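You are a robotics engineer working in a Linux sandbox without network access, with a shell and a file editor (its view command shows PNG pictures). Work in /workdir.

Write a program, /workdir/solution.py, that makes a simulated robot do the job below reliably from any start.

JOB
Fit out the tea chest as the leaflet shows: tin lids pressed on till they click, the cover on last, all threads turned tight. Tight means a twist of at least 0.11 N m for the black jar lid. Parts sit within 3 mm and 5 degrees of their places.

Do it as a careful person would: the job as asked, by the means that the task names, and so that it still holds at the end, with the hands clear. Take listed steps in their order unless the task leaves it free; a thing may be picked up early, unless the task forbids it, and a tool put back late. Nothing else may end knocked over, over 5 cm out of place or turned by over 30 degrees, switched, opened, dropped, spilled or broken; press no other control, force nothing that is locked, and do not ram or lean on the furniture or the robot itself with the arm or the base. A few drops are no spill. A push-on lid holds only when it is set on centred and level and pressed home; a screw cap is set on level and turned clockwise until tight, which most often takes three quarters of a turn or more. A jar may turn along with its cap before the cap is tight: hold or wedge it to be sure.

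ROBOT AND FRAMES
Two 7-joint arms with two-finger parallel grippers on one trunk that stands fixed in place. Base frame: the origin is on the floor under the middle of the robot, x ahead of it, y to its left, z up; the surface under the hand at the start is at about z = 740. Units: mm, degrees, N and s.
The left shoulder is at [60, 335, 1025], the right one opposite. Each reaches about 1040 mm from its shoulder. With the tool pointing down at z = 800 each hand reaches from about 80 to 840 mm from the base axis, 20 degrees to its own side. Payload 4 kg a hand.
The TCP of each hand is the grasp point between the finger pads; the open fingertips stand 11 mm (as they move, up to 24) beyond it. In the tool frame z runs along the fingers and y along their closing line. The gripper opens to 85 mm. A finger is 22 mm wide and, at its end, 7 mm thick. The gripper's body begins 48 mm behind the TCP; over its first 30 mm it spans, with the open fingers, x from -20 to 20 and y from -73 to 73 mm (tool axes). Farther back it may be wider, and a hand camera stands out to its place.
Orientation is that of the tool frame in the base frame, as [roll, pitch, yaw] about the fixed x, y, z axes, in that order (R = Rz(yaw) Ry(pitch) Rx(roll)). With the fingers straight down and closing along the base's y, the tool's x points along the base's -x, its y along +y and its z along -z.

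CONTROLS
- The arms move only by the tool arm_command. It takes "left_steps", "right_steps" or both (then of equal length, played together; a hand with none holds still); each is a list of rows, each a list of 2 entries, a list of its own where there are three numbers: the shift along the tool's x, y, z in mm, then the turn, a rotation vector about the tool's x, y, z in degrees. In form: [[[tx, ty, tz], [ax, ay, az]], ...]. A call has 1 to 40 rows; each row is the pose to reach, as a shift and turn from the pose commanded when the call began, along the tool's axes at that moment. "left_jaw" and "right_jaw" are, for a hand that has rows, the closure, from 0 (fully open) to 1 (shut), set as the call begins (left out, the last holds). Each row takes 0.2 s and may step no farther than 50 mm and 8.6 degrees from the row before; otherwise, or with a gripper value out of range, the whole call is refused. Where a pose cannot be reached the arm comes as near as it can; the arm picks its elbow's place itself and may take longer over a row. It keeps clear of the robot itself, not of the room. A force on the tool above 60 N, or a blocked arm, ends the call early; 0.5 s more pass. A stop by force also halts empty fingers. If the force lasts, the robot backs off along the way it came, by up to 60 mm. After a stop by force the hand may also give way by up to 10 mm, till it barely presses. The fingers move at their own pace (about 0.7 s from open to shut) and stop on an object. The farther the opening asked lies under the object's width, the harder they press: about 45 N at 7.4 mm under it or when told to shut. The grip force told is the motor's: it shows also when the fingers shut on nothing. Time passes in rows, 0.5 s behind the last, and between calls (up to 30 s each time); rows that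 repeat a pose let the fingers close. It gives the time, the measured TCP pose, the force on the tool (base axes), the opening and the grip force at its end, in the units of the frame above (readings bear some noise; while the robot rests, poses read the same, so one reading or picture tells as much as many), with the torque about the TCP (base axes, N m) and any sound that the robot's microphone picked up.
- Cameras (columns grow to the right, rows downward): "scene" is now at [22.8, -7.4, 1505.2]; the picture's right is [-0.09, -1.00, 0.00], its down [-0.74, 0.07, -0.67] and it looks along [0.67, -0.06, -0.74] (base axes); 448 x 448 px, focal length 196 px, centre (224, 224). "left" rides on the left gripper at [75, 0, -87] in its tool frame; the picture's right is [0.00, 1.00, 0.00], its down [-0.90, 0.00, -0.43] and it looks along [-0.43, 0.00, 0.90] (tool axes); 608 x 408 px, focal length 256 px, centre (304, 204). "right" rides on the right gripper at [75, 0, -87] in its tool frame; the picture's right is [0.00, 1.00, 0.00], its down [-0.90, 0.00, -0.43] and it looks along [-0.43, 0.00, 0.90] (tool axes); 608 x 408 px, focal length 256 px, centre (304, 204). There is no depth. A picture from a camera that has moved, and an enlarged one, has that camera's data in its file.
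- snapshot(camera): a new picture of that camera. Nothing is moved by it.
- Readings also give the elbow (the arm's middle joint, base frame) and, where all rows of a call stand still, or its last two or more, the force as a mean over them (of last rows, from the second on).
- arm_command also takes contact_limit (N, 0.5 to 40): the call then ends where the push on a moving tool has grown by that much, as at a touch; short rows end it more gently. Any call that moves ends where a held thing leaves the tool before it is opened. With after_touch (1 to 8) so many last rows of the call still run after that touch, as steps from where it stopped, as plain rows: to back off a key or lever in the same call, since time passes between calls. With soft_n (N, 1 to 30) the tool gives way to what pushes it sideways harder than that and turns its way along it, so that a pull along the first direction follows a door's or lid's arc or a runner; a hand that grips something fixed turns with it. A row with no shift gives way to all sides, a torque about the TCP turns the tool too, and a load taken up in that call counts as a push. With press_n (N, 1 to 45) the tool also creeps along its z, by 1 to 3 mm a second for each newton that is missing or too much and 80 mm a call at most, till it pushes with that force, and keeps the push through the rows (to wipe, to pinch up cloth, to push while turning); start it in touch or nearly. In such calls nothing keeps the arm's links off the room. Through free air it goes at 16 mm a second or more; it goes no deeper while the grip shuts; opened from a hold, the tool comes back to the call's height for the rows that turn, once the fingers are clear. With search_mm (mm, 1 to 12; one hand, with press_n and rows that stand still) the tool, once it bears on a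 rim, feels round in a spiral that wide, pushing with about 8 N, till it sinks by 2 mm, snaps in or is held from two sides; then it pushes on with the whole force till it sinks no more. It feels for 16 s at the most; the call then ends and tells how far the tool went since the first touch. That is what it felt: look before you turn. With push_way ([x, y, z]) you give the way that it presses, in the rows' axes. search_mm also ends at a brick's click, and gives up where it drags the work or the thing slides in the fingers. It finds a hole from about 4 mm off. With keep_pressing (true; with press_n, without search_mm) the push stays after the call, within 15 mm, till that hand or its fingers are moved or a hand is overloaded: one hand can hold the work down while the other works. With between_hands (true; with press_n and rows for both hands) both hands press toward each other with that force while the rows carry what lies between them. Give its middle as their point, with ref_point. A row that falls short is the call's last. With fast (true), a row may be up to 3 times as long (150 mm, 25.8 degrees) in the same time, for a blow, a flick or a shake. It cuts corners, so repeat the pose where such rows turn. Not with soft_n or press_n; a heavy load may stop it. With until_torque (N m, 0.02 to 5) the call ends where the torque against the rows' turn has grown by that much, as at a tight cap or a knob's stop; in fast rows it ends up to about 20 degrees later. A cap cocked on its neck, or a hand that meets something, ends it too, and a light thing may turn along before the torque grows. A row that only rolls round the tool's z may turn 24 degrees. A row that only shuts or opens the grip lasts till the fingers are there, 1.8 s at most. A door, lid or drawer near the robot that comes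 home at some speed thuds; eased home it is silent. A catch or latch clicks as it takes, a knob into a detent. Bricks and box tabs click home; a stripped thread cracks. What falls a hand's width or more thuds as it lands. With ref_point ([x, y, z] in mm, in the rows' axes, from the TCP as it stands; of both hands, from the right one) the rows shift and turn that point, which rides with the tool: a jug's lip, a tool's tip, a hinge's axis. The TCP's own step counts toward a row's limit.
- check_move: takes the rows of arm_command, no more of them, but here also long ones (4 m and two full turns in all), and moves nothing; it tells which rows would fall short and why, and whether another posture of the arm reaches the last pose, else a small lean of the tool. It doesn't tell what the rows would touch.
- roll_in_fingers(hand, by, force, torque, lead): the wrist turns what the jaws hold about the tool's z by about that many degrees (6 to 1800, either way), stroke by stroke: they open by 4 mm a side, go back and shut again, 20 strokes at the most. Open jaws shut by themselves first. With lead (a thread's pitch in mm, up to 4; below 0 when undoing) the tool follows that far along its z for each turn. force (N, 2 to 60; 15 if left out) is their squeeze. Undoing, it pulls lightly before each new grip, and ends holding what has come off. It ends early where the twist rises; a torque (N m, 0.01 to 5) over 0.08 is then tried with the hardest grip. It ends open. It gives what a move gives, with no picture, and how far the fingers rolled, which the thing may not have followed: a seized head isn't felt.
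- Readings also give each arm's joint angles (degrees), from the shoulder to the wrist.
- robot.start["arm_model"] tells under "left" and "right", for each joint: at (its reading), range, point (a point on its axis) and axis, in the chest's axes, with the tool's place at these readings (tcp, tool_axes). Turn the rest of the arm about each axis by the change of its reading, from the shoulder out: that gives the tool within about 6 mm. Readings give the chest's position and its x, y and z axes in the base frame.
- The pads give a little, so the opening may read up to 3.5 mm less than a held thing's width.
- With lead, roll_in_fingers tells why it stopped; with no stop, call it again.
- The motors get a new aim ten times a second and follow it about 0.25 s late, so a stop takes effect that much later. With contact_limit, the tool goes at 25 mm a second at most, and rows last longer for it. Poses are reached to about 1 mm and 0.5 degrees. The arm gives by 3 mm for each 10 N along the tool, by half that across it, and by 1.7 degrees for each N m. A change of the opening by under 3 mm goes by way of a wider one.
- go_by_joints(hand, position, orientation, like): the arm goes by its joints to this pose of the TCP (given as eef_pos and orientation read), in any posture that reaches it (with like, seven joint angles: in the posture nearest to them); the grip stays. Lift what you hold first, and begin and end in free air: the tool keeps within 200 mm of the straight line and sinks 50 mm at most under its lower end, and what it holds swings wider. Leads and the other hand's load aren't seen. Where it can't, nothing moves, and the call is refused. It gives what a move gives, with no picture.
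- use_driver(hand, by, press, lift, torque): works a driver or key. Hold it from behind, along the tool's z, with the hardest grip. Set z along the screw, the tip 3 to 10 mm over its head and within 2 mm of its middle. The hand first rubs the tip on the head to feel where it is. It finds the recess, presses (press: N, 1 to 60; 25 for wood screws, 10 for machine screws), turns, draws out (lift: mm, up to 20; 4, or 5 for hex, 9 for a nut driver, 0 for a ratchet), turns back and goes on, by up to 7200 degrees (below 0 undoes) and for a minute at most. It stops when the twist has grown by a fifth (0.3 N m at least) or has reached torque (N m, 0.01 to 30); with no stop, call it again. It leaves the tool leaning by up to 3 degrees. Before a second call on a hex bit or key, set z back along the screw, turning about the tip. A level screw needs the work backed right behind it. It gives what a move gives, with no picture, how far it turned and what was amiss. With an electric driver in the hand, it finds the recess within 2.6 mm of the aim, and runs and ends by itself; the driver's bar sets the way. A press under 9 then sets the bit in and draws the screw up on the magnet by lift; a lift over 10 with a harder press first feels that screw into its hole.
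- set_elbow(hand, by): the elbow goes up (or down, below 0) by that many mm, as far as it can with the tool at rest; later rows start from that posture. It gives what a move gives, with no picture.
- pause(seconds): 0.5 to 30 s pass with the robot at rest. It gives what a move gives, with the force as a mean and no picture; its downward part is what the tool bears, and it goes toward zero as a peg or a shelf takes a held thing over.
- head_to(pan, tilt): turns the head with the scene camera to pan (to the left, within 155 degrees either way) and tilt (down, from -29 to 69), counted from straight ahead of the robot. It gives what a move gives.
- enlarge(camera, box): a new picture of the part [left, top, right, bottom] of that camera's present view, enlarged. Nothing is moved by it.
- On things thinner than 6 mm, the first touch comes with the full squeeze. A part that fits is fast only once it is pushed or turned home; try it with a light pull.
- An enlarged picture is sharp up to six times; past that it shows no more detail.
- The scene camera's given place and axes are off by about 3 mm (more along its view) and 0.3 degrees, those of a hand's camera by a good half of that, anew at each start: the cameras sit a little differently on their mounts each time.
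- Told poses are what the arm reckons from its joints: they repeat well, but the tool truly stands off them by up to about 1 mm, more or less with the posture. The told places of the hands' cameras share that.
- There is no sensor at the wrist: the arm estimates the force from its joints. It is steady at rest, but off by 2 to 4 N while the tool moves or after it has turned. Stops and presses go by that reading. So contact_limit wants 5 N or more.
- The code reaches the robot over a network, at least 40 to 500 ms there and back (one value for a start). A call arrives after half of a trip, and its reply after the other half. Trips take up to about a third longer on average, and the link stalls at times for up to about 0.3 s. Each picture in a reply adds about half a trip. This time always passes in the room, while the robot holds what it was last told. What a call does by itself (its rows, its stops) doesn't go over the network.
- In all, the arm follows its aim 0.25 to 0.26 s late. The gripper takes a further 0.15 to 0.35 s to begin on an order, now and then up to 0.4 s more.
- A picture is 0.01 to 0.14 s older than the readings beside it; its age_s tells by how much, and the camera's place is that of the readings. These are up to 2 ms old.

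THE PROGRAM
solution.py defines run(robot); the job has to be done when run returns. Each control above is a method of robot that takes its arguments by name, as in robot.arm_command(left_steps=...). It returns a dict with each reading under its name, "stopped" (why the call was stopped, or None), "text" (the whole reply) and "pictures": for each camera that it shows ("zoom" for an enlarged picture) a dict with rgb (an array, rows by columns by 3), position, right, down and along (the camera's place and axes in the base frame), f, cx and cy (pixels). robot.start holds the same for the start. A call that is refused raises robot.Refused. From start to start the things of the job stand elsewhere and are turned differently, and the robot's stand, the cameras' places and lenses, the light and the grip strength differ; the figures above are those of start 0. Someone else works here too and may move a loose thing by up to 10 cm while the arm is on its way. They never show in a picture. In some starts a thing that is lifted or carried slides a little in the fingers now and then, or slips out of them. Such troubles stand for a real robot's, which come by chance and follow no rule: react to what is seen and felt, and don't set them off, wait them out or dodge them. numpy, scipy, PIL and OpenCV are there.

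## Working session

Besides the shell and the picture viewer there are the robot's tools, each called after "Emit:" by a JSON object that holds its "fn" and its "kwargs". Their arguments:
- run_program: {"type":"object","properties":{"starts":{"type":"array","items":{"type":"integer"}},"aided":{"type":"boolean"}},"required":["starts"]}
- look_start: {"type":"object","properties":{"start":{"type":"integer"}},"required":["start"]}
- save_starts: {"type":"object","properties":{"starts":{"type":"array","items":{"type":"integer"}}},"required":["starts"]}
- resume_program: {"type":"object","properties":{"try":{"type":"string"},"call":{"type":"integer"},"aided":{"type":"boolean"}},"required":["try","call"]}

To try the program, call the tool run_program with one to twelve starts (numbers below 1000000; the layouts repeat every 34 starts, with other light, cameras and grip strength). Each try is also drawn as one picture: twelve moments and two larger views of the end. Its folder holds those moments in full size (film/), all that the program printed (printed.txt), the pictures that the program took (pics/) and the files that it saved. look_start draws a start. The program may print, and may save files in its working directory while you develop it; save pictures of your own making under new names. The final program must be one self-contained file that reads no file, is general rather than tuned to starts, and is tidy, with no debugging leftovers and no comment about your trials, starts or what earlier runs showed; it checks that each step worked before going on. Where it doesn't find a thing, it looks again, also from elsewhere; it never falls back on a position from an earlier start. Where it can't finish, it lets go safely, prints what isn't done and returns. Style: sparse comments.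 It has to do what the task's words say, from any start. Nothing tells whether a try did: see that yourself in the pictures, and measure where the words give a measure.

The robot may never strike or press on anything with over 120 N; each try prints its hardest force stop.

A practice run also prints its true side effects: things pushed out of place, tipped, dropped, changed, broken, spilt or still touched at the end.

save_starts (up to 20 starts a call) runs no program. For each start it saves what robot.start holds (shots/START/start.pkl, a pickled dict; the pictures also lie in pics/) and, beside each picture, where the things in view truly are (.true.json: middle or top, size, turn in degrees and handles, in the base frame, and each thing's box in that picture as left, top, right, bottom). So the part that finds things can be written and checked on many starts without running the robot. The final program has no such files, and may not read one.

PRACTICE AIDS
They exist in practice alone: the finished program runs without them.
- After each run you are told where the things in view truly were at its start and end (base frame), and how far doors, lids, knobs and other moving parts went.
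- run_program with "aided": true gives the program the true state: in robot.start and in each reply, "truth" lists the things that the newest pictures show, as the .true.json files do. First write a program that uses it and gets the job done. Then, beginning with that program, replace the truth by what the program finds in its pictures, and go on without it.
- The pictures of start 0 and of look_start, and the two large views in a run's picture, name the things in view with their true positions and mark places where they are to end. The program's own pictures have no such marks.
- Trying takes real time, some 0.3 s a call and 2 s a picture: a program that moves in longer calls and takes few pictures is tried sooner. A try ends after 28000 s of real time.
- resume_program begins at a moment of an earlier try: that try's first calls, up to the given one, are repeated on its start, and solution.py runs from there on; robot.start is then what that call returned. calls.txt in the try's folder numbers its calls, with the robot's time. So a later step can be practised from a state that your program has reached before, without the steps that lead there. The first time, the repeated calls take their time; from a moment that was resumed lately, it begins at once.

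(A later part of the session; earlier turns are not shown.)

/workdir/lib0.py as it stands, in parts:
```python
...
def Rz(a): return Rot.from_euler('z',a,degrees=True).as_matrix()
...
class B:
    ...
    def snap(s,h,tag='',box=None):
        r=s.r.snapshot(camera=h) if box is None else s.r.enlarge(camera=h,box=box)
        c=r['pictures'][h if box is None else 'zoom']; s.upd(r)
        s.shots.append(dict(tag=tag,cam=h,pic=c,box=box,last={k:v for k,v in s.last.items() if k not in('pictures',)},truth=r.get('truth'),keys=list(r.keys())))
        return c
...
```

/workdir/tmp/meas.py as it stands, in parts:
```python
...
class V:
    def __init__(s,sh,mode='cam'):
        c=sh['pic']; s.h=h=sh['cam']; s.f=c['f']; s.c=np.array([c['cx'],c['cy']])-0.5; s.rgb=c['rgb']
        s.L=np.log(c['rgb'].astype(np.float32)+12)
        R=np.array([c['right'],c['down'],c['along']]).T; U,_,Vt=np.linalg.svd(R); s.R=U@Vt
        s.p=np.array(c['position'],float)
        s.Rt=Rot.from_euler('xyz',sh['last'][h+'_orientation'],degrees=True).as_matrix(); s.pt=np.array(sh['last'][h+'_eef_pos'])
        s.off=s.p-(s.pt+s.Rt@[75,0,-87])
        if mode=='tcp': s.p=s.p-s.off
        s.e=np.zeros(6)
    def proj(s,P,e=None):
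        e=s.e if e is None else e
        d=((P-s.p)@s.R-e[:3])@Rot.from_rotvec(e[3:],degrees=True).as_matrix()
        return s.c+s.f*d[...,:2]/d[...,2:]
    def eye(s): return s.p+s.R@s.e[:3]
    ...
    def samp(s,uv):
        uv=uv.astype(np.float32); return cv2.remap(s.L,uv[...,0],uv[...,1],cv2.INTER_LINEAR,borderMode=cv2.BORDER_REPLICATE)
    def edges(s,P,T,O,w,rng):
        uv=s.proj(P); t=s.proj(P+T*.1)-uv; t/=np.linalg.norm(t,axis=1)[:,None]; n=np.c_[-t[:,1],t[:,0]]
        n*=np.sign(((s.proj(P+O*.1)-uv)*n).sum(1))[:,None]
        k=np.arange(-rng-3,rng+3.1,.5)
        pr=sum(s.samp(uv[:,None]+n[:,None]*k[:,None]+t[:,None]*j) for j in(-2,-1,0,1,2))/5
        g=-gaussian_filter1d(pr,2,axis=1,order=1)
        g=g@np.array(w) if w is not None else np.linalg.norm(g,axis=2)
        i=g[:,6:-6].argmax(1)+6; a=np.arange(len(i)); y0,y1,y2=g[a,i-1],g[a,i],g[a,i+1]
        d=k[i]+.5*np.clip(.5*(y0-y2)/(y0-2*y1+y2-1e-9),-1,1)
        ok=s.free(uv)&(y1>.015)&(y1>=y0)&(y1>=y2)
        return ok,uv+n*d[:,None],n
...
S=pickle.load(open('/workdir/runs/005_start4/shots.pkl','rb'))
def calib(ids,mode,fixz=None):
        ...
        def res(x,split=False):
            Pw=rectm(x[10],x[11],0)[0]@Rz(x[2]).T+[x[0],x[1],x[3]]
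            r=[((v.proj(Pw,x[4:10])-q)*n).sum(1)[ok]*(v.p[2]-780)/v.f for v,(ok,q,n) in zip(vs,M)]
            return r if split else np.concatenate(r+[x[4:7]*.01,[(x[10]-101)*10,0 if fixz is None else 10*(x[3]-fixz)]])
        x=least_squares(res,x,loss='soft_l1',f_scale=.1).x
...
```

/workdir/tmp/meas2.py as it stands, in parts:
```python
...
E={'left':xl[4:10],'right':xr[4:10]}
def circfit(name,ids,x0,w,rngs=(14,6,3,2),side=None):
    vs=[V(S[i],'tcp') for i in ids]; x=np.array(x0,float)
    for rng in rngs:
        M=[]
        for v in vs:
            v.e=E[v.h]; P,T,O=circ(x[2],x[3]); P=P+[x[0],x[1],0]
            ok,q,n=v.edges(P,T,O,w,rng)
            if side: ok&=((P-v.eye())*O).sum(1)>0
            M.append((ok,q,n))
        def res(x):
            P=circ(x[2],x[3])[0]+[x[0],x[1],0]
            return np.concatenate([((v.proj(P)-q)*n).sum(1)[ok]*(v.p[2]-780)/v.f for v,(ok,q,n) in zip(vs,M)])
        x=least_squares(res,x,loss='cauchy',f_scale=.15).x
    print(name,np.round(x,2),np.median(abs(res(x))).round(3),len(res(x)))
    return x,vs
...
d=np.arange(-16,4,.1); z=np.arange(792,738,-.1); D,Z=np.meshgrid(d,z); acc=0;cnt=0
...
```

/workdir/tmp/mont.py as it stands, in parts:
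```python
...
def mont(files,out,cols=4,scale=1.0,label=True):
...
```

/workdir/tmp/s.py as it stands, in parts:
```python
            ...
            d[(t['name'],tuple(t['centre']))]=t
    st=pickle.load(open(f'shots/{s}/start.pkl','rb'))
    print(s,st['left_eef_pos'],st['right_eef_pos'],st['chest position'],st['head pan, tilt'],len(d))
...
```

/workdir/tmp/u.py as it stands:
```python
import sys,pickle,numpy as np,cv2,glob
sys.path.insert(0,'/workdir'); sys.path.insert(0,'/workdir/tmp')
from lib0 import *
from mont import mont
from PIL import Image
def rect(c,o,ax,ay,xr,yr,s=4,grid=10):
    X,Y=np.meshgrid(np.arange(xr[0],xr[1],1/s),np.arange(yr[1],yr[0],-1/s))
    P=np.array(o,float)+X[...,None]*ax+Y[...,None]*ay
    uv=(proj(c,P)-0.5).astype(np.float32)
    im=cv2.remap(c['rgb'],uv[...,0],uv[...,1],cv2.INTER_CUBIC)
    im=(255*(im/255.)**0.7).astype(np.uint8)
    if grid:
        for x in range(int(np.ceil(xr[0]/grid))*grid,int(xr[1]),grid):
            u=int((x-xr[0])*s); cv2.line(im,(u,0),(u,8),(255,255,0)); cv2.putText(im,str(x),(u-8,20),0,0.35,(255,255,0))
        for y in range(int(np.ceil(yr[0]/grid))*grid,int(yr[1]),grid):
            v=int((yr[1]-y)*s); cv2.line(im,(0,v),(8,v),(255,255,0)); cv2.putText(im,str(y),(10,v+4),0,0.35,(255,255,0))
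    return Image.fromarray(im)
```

View /workdir/tmp/m.png

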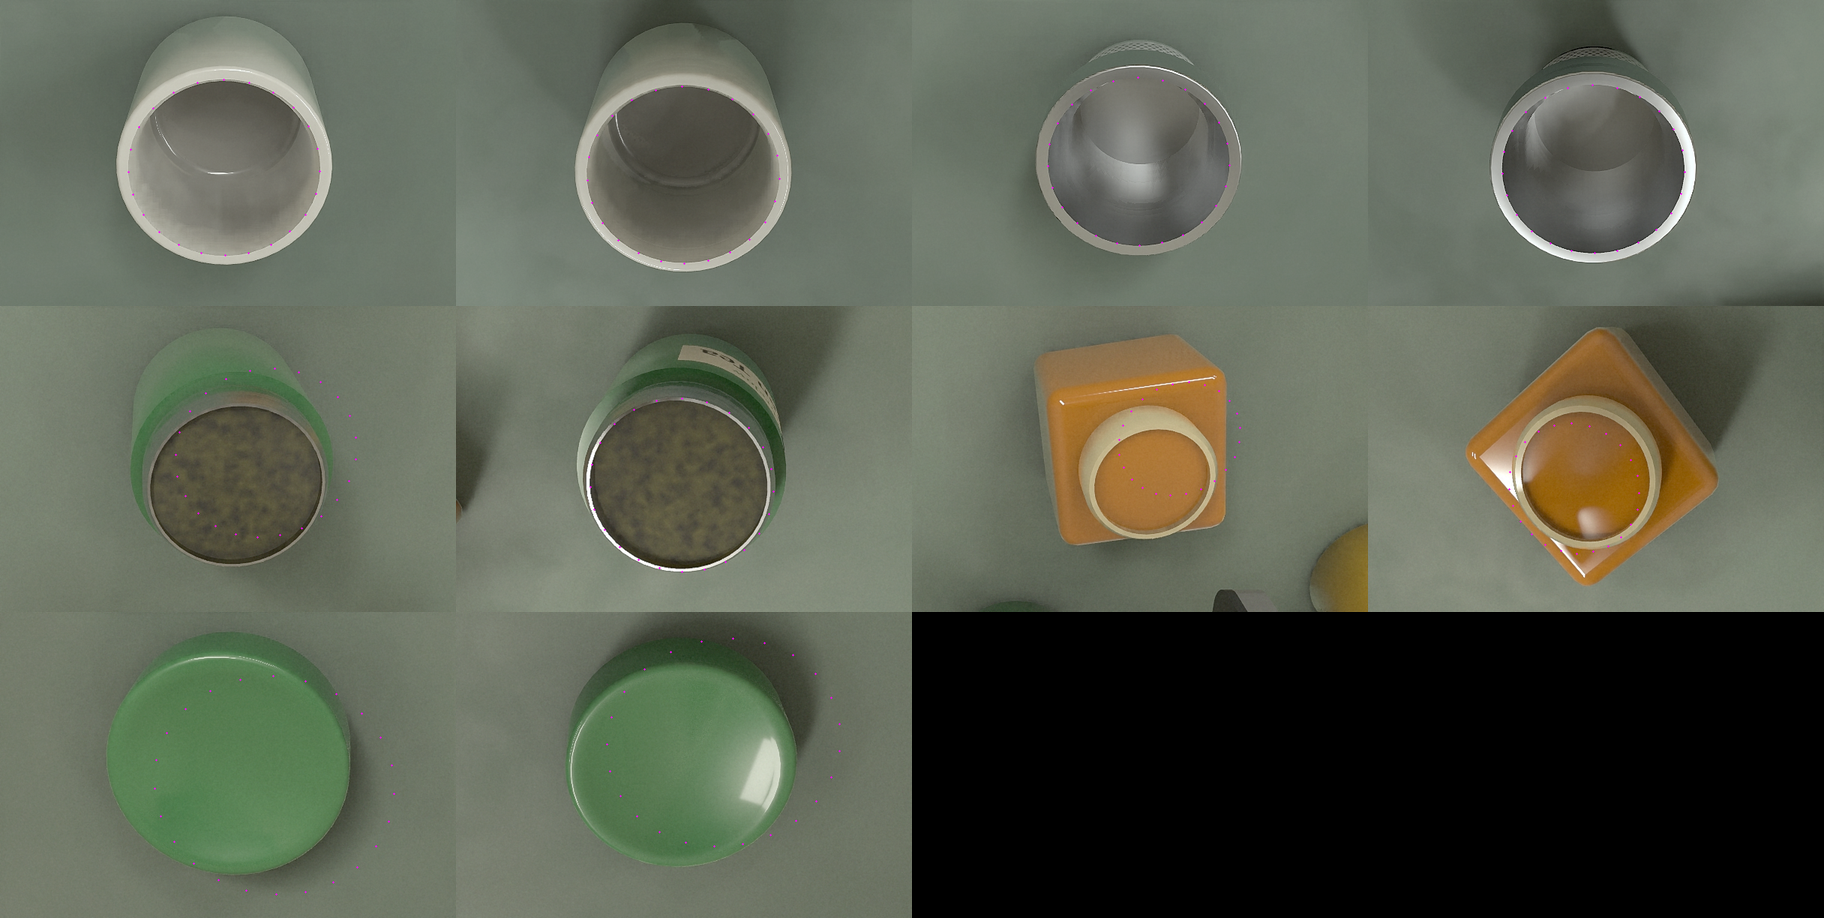

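View /workdir/tmp/m2.png

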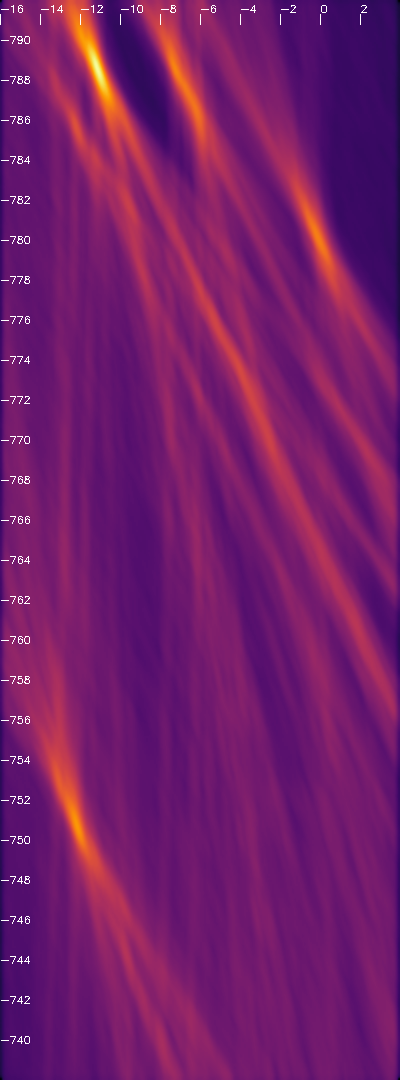

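```bash
cd /workdir; sed -i 's/x\[4:7\]\*.01,/x[4:7]*.1,x[7:10]*3,/; s/s.L=np.log(c\[.rgb.\].astype(np.float32)+12)/s.L=c["rgb"].astype(np.float32)+12/; s/g=-gaussian_filter1d(pr,2,axis=1,order=1)/g=-gaussian_filter1d(pr,2,axis=1,order=1)\/pr.mean(1,keepdims=True)/' tmp/meas.py
python3 - <<'E'
src=open('/workdir/tmp/meas2.py').read().split('out=[]')[0]
exec(src)
for a in [('cup in',(27,29,31),[610,468,22,790],[-.33]*3),('cup out',(27,29,31),[610,468,25,790],[.33]*3),('str in',(33,35,37),[700,329,22,785],[-.33]*3),('str out',(33,35,37),[700,329,24.5,785],[.33]*3),
  ('tin in',(77,79,81),[514,-273,21.5,801],[-.33]*3),('tin out',(77,79,81),[514,-273,22.5,801],[.33]*3,(5,3,2)),('jar in',(83,85,87),[464,-179,16,801],[.5,0,-1]),('jar out',(83,85,87),[464,-179,18.5,801],[-.5,0,1],(8,5,3,2),1),('lid',(71,73,75),[645,-400,25.5,754],[-.7,1,-.3],(8,5,3,2),1)]:
    circfit(*a)
out=[]
def side(i,c,xr,zr,s=6,ax=None):
    v=V(S[i],'tcp'); v.e=E[v.h]; d=np.array([c[0],c[1],0])-v.eye(); d[2]=0; d/=np.linalg.norm(d)
    if ax is None: ax=np.cross(d,[0,0,1])
    X,Y=np.meshgrid(np.arange(xr[0],xr[1],1/s),np.arange(zr[1],zr[0],-1/s))
    im=v.samp(v.proj(np.array([c[0],c[1],740])+X[...,None]*ax+Y[...,None]*[0,0,1]))-12
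    im=(255*(im/255.)**0.7).astype(np.uint8)
    for x in range(xr[0],xr[1],10): u=int((x-xr[0])*s); cv2.line(im,(u,0),(u,8),(255,255,0)); cv2.putText(im,str(x),(u-8,20),0,0.35,(255,255,0))
    for y in range(zr[0],zr[1],10): w=int((zr[1]-y)*s); cv2.line(im,(0,w),(8,w),(255,255,0)); cv2.putText(im,str(y),(10,w+4),0,0.35,(255,255,0))
    out.append(Image.fromarray(im))
import json
def load(n,h):
    c=json.load(open(f'runs/004_start4/pics/{n}.json')); c['rgb']=np.array(Image.open(f'runs/004_start4/pics/{n}.png').convert('RGB'))
    R=np.array([c['right'],c['down'],c['along']]).T@np.array([[0,1,0],[-.9025,0,-.4306],[-.4306,0,.9025]])
    off={'left':[-1.2,.1,.2],'right':[-.5,-.3,.5]}[h]
    S.append(dict(pic=c,cam=h,last={h+'_orientation':Rot.from_matrix(R).as_euler('xyz',degrees=True),h+'_eef_pos':np.array(c['position'])-R@[75,0,-87]-off})); return len(S)-1
ax=Rz(-111)[:,0]; ay=Rz(-111)[:,1]
i=load('025_zoom','left'); side(i,np.array([577,291,0])-4*ay,(-100,0),(-10,60),ax=ax); side(i,np.array([499,321,0])-4*ay,(-70,30),(-10,60),ax=ax)
i=load('034_zoom','left'); side(i,(904,188),(-50,50),(20,90)); side(i,np.array([904,188,0])-101*Rz(-23)[:,0],(-20,80),(-10,60),ax=Rz(-23)[:,1])
i=load('038_zoom','left'); side(i,np.array([572.4,83.3,0])-70*Rz(-88.4)[:,1],(-50,50),(-10,60),ax=Rz(-88.4)[:,0])
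i=load('013_zoom','right'); side(i,np.array([464,-179,0])+25*Rz(143)[:,0],(-50,50),(-10,60),ax=Rz(143)[:,1])
def unwrap(i,c,yaw):
    v=V(S[i],'tcp'); v.e=E[v.h]; A,Z=np.meshgrid(np.radians(np.arange(-180,180,.6)+yaw),np.arange(60,-10,-1/6))
    im=v.samp(v.proj(np.stack([c[0]+25*np.cos(A),c[1]+25*np.sin(A),740+Z],-1)))-12; im=(255*(im/255.)**0.7).astype(np.uint8)
    for x in range(-180,180,20): u=int((x+180)/.6); cv2.line(im,(u,0),(u,8),(255,255,0)); cv2.putText(im,str(x),(u-8,20),0,0.3,(255,255,0))
    for y in range(-10,60,10): w=int((60-y)*6); cv2.line(im,(0,w),(8,w),(255,255,0)); cv2.putText(im,str(y),(10,w+4),0,0.35,(255,255,0))
    out.append(Image.fromarray(im))
unwrap(load('003_zoom','right'),(785,-250),-112); unwrap(79,(514,-273),50); unwrap(load('014_zoom','right'),(514,-273),50)
side(44,np.array([464,-179,0])-25*Rz(143)[:,1],(-50,50),(-10,60),ax=Rz(143)[:,0])
out+=[Image.fromarray((255*(S[i]['pic']['rgb']/255.)**.7).astype(np.uint8)) for i in (43,67)]
mont(out,'tmp/m.png',3)
E
```

```text
tcp [572.48  83.33 -88.37 780.     1.74  -1.07  -0.36  -0.03  -0.05   0.03 100.84  69.91] [0.03, 0.03, 0.14, 0.27, 0.19, 0.22, 0.13, 0.13, 0.05, 0.09, 0.12, 0.1, 0.11, 0.12, 0.25, 0.26, 0.18, 0.17, 0.14, 0.06]
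tcp [571.82  83.31 -88.2  780.     0.74   0.68  -4.79  -0.23  -0.08  -0.01 101.    70.12] [0.11, 0.03, 0.1, 0.1, 0.06, 0.15, 0.08, 0.03]
cup in [609.94 467.9   22.05 790.72] 0.084 210
cup out [609.83 467.91  24.82 790.1 ] 0.082 208
str in [700.01 329.42  21.45 785.06] 0.05 187
str out [700.11 329.51  24.28 784.77] 0.052 210
tin in [ 513.83 -272.68   20.16  801.58] 0.051 216
tin out [ 513.84 -272.64   22.51  797.84] 0.136 138
jar in [ 463.35 -178.2    15.45  801.22] 0.071 204
jar out [ 463.26 -178.17   17.88  799.75] 0.114 103
lid [ 644.96 -399.39   24.86  754.31] 0.068 132
```

View /workdir/tmp/m.png

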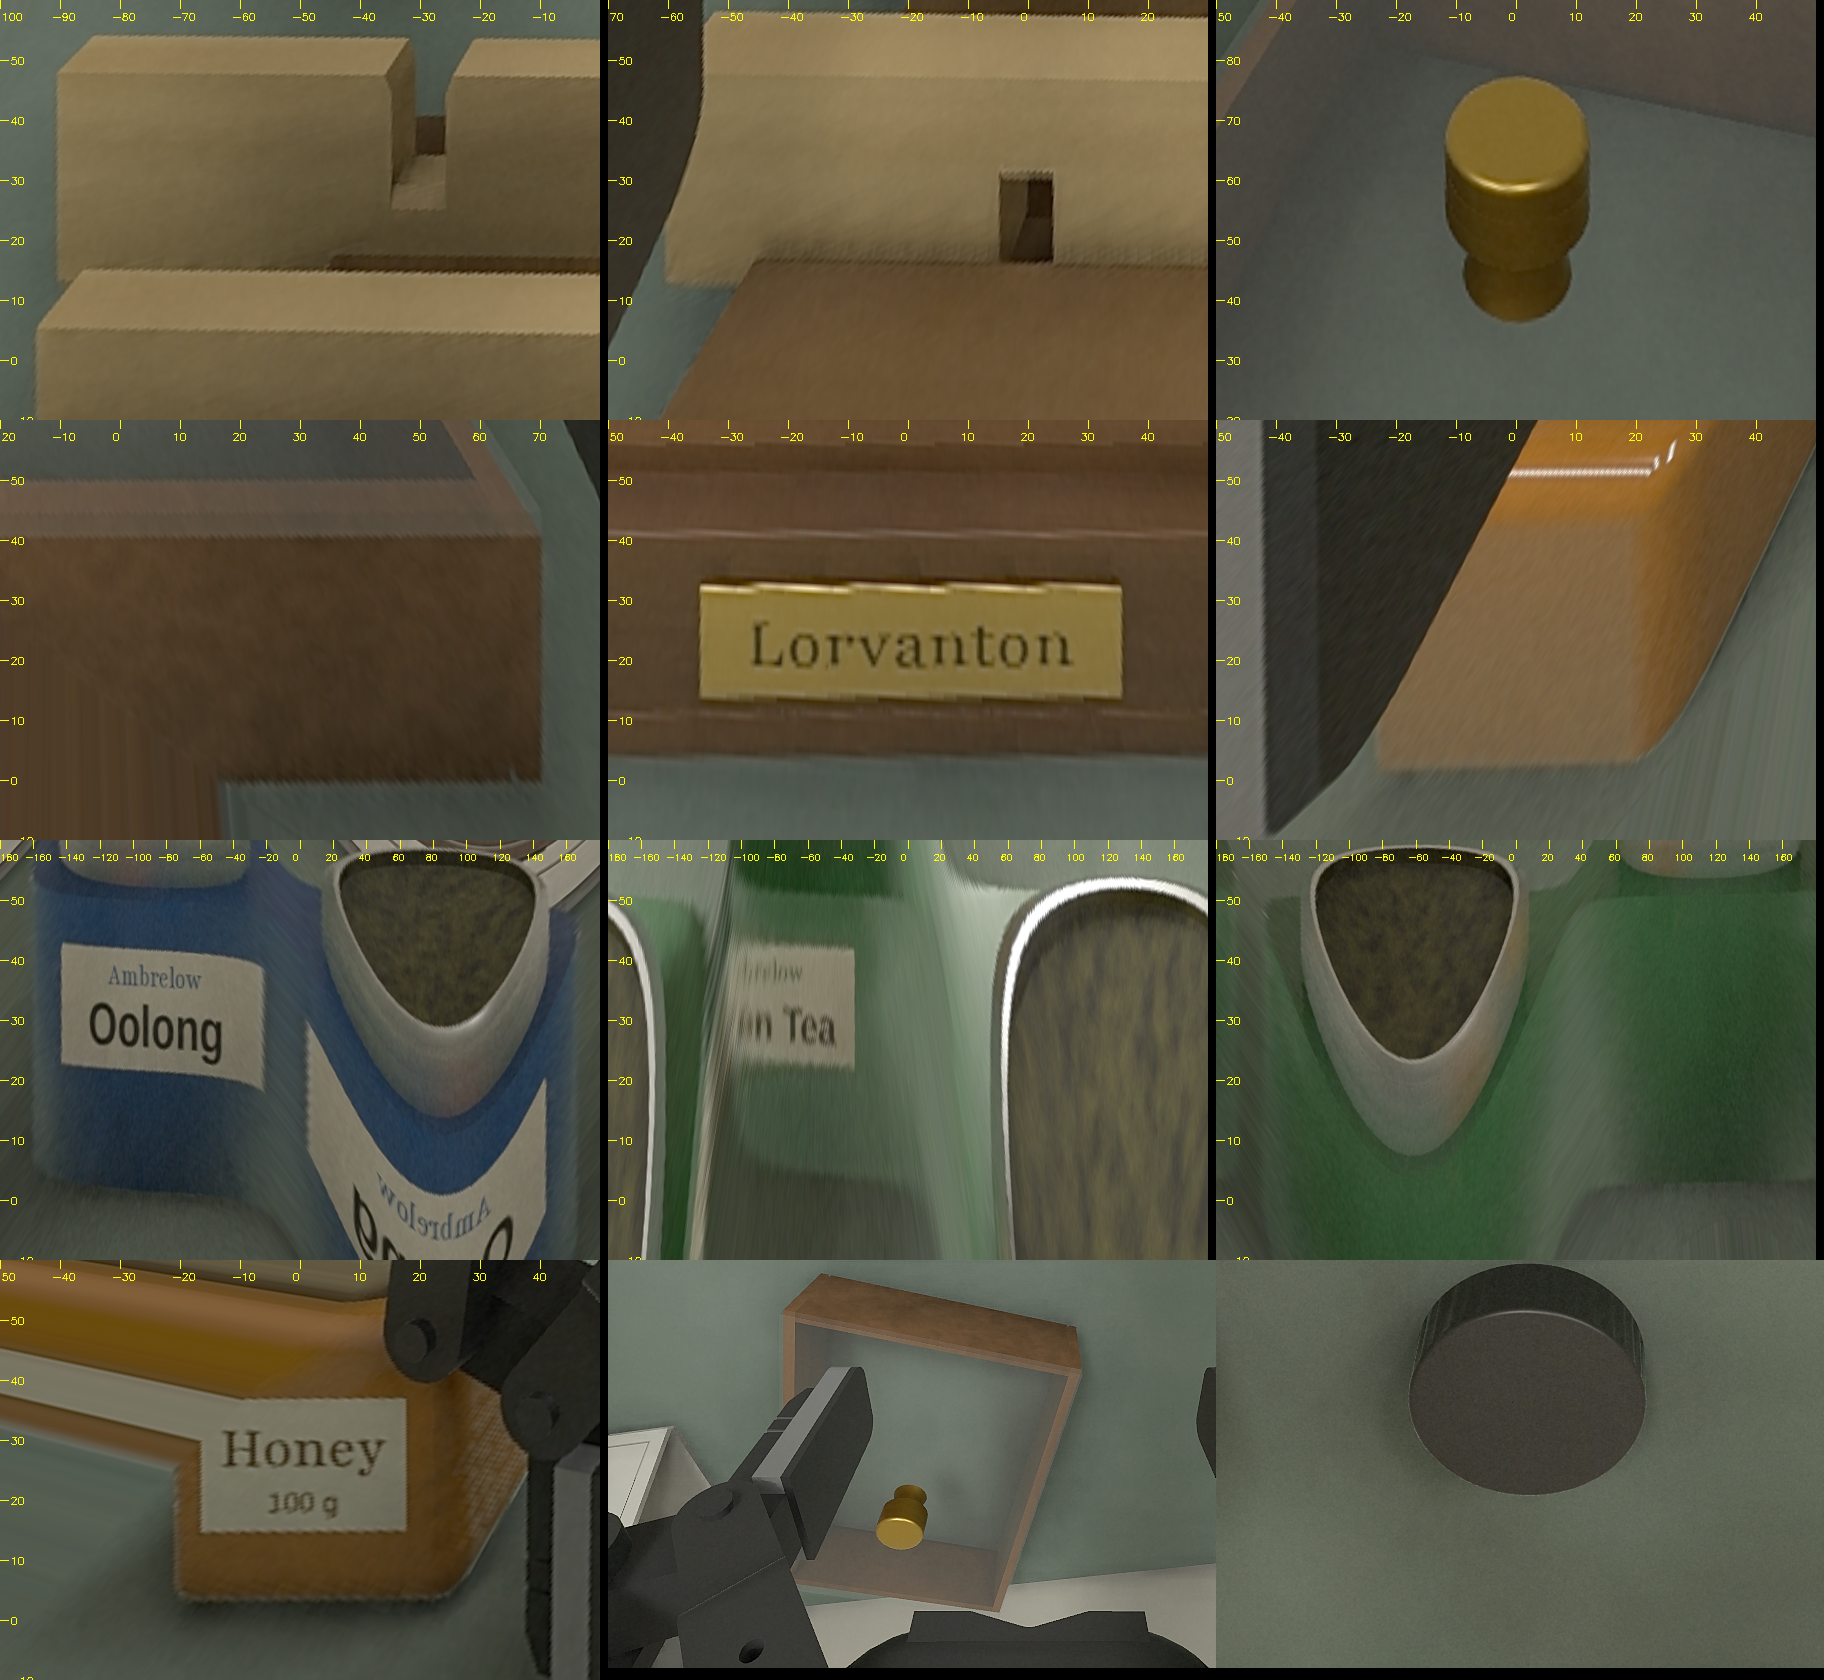

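```bash
cd /workdir; python3 - <<'E'
src=open('/workdir/tmp/meas2.py').read().split('def circfit')[0]
exec(src)
def model(g):
    # g: far x, tip z, outer y, front z, half gap
    P=[];T=[];O=[]
    for s in(-1,1):
        for z in np.linspace(-22,5,14): P.append([g[0],s*42.6,z]);T.append([0,0,1]);O.append([0,-s,0])
        for x in np.linspace(-7,7,10): P.append([x,s*42.6,g[1]]);T.append([1,0,0]);O.append([0,-s,0])
        for z in np.linspace(0,7,6): P.append([11,s*g[2],z]);T.append([0,0,1]);O.append([0,s,0])
        for y in np.linspace(44.5,48,5): P.append([11,s*y,g[3]]);T.append([0,1,0]);O.append([0,0,1])
    return np.array(P,float),np.array(T,float),np.array(O,float)
def mk(s,h):
    st=pickle.load(open(f'shots/{s}/start.pkl','rb')); return tool(V(dict(pic=st['pictures'][h],cam=h,last=st)))
def tool(v):
    v.m=v.Rt.T@(v.p-v.pt); v.a=v.Rt.T@v.R[:,2]
    v.p=np.array([75,0,-87.]); v.R=np.array([[0,1,0],[-.90259,0,-.43051],[-.43051,0,.90259]]).T; v.free=lambda uv:np.ones(len(uv),bool); return v
def fit(v,g,e,which,rngs=(10,5,2,2)):
    x=np.array(g if which=='g' else e,float)
    un=lambda x:(x,e) if which=='g' else (g,np.r_[x,0,0,0])
    for rng in rngs:
        gg,v.e=un(x); ok,q,n=v.edges(*model(gg),None,rng)
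        def res(x):
            gg,ee=un(x); return ((v.proj(model(gg)[0],ee)-q)*n).sum(1)[ok]*110/v.f
        x=least_squares(res,x,loss='cauchy' if rng<6 else 'soft_l1',f_scale=.15).x
    return x,np.median(abs(res(x))),(abs(res(x))<.3).sum()
g,r,n=fit(tool(V(S[45])),[-11,11,50,10],E['left'],'g'); print(g,r,n)
print(fit(mk(4,'right'),g,E['right'],'g'))
A=[]
for s in range(20):
    o=[]
    for h in('left','right'):
        v=mk(s,h); x,r,n=fit(v,g,[0,0,0],'e'); A.append(x); o+=[np.round(x,2),round(r,2),n,v.f,np.round(v.m,1),np.round(v.a[0],3)]
    print(s,*o)
print(np.mean(A,0),np.std(A,0))
E
```

```text
tcp [572.48  83.33 -88.37 780.     1.74  -1.07  -0.36  -0.03  -0.05   0.03 100.84  69.91] [0.03, 0.03, 0.14, 0.27, 0.19, 0.22, 0.13, 0.13, 0.05, 0.09, 0.12, 0.1, 0.11, 0.12, 0.25, 0.26, 0.18, 0.17, 0.14, 0.06]
tcp [571.82  83.31 -88.2  780.     0.74   0.68  -4.79  -0.23  -0.08  -0.01 101.    70.12] [0.11, 0.03, 0.1, 0.1, 0.06, 0.15, 0.08, 0.03]
[-10.60369719  10.99387704  49.4015531    8.02426702] 0.021007840370996487 68
(array([-10.81066141,  10.31084034,  44.24853342,   7.14462418]), np.float64(0.1079367775344081), np.int64(45))
0 [ 0.72 -0.77  0.77] 0.03 63 256.1 [ 74.3   0.2 -87.2] -0.431 [ 0.08 -1.26  0.41] 0.05 63 256.1 [ 74.8   0.5 -87.4] -0.431
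1 [-1.06  0.83  0.16] 0.06 63 256.1 [ 75.7   1.  -87. ] -0.43 [ 1.19 -1.29 -1.74] 0.03 65 256.1 [ 75.5   0.4 -87.8] -0.429
2 [-0.03 -0.18  1.27] 0.05 68 256.1 [ 74.2   0.  -87.1] -0.43 [-2.08  0.49  0.51] 0.04 66 256.1 [ 74.8   0.3 -87.4] -0.431
3 [ 0.82 -2.06  0.52] 0.04 63 256.1 [ 73.9  -0.1 -87.3] -0.432 [-1.6   1.87  0.59] 0.06 63 256.1 [ 74.8   0.5 -87.5] -0.433
4 [ 1.55 -0.99 -0.35] 0.04 62 256.1 [ 76.1  -0.2 -86.9] -0.429 [ 0.3   0.86 -3.79] 0.03 69 256.1 [ 75.4  -0.7 -87.5] -0.43
5 [-0.38 -0.01  0.49] 0.06 67 256.1 [ 74.1   0.1 -87. ] -0.429 [-1.21 -1.48  1.94] 0.05 67 256.1 [ 74.4   0.4 -87.5] -0.428
6 [-0.22 -0.17 -2.3 ] 0.05 65 256.1 [ 75.4   1.4 -87.2] -0.431 [-0.36 -1.55 -1.06] 0.03 64 256.1 [ 75.5   0.8 -87.7] -0.43
7 [0.36 0.33 1.81] 0.03 64 256.1 [ 74.8  -0.5 -86.9] -0.429 [-1.6   0.34 -0.03] 0.06 66 256.1 [ 74.7  -0.3 -87.5] -0.43
8 [-0.53 -0.78  3.1 ] 0.03 69 256.1 [ 76.1   0.2 -87.3] -0.428 [-0.62 -0.47 -0.47] 0.04 65 256.1 [ 75.6  -0.  -87.8] -0.428
9 [-0.95  1.76 -2.78] 0.08 61 256.1 [ 74.4  -0.8 -87.2] -0.429 [ 0.85 -0.17  1.86] 0.05 64 256.1 [ 74.3  -0.4 -87.7] -0.429
10 [-1.22  0.24  4.58] 0.08 64 256.1 [ 75.    0.7 -87.1] -0.431 [-0.35 -0.19 -5.33] 0.07 65 256.1 [ 75.3   0.3 -87.4] -0.429
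11 [1.06 0.55 3.99] 0.04 65 256.1 [ 74.    0.  -87.1] -0.431 [ 0.31 -1.49 -1.84] 0.03 63 256.1 [ 74.6   0.1 -87.6] -0.431
12 [ 0.41 -0.66 -2.54] 0.04 64 256.1 [ 74.3   0.7 -87.3] -0.43 [-0.38 -0.55  0.66] 0.07 65 256.1 [ 75.1   0.7 -87.7] -0.43
13 [ 0.37 -2.28  1.7 ] 0.04 63 256.1 [ 75.4  -1.  -87.3] -0.431 [-0.38 -2.15 -1.48] 0.05 65 256.1 [ 75.   -0.5 -87.5] -0.431
14 [-1.11  0.    0.19] 0.08 62 256.1 [ 75.7  -1.1 -87.3] -0.431 [ 0.8   0.1  -2.61] 0.05 66 256.1 [ 75.   -0.9 -87.6] -0.43
15 [-0.74 -0.79  0.84] 0.04 66 256.1 [ 74.5  -0.6 -87.4] -0.429 [0.14 0.19 2.32] 0.06 62 256.1 [ 74.7   0.1 -87.4] -0.429
16 [ 0.57  0.23 -3.38] 0.04 65 256.1 [ 73.5   0.2 -87.4] -0.43 [-2.27  1.93 -0.96] 0.02 68 256.1 [ 74.5   0.8 -87.7] -0.43
17 [-0.62 -0.79 -0.25] 0.06 68 256.1 [ 74.6  -0.5 -87.2] -0.431 [ 0.15 -1.71 -0.46] 0.08 58 256.1 [ 74.7  -0.  -87.6] -0.43
18 [-1.17  0.69 -0.75] 0.03 68 256.1 [ 74.7   1.2 -87.1] -0.43 [-0.34 -0.27  0.18] 0.07 61 256.1 [ 75.2   0.8 -87.6] -0.431
19 [1.11 0.25 2.74] 0.03 65 256.1 [ 75.   -1.  -87.2] -0.43 [0.55 1.93 4.4 ] 0.03 63 256.1 [ 75.2  -0.2 -87.4] -0.43
[-0.19695525 -0.23678475  0.07173704] [0.9109883  1.07588026 2.17306113]
```

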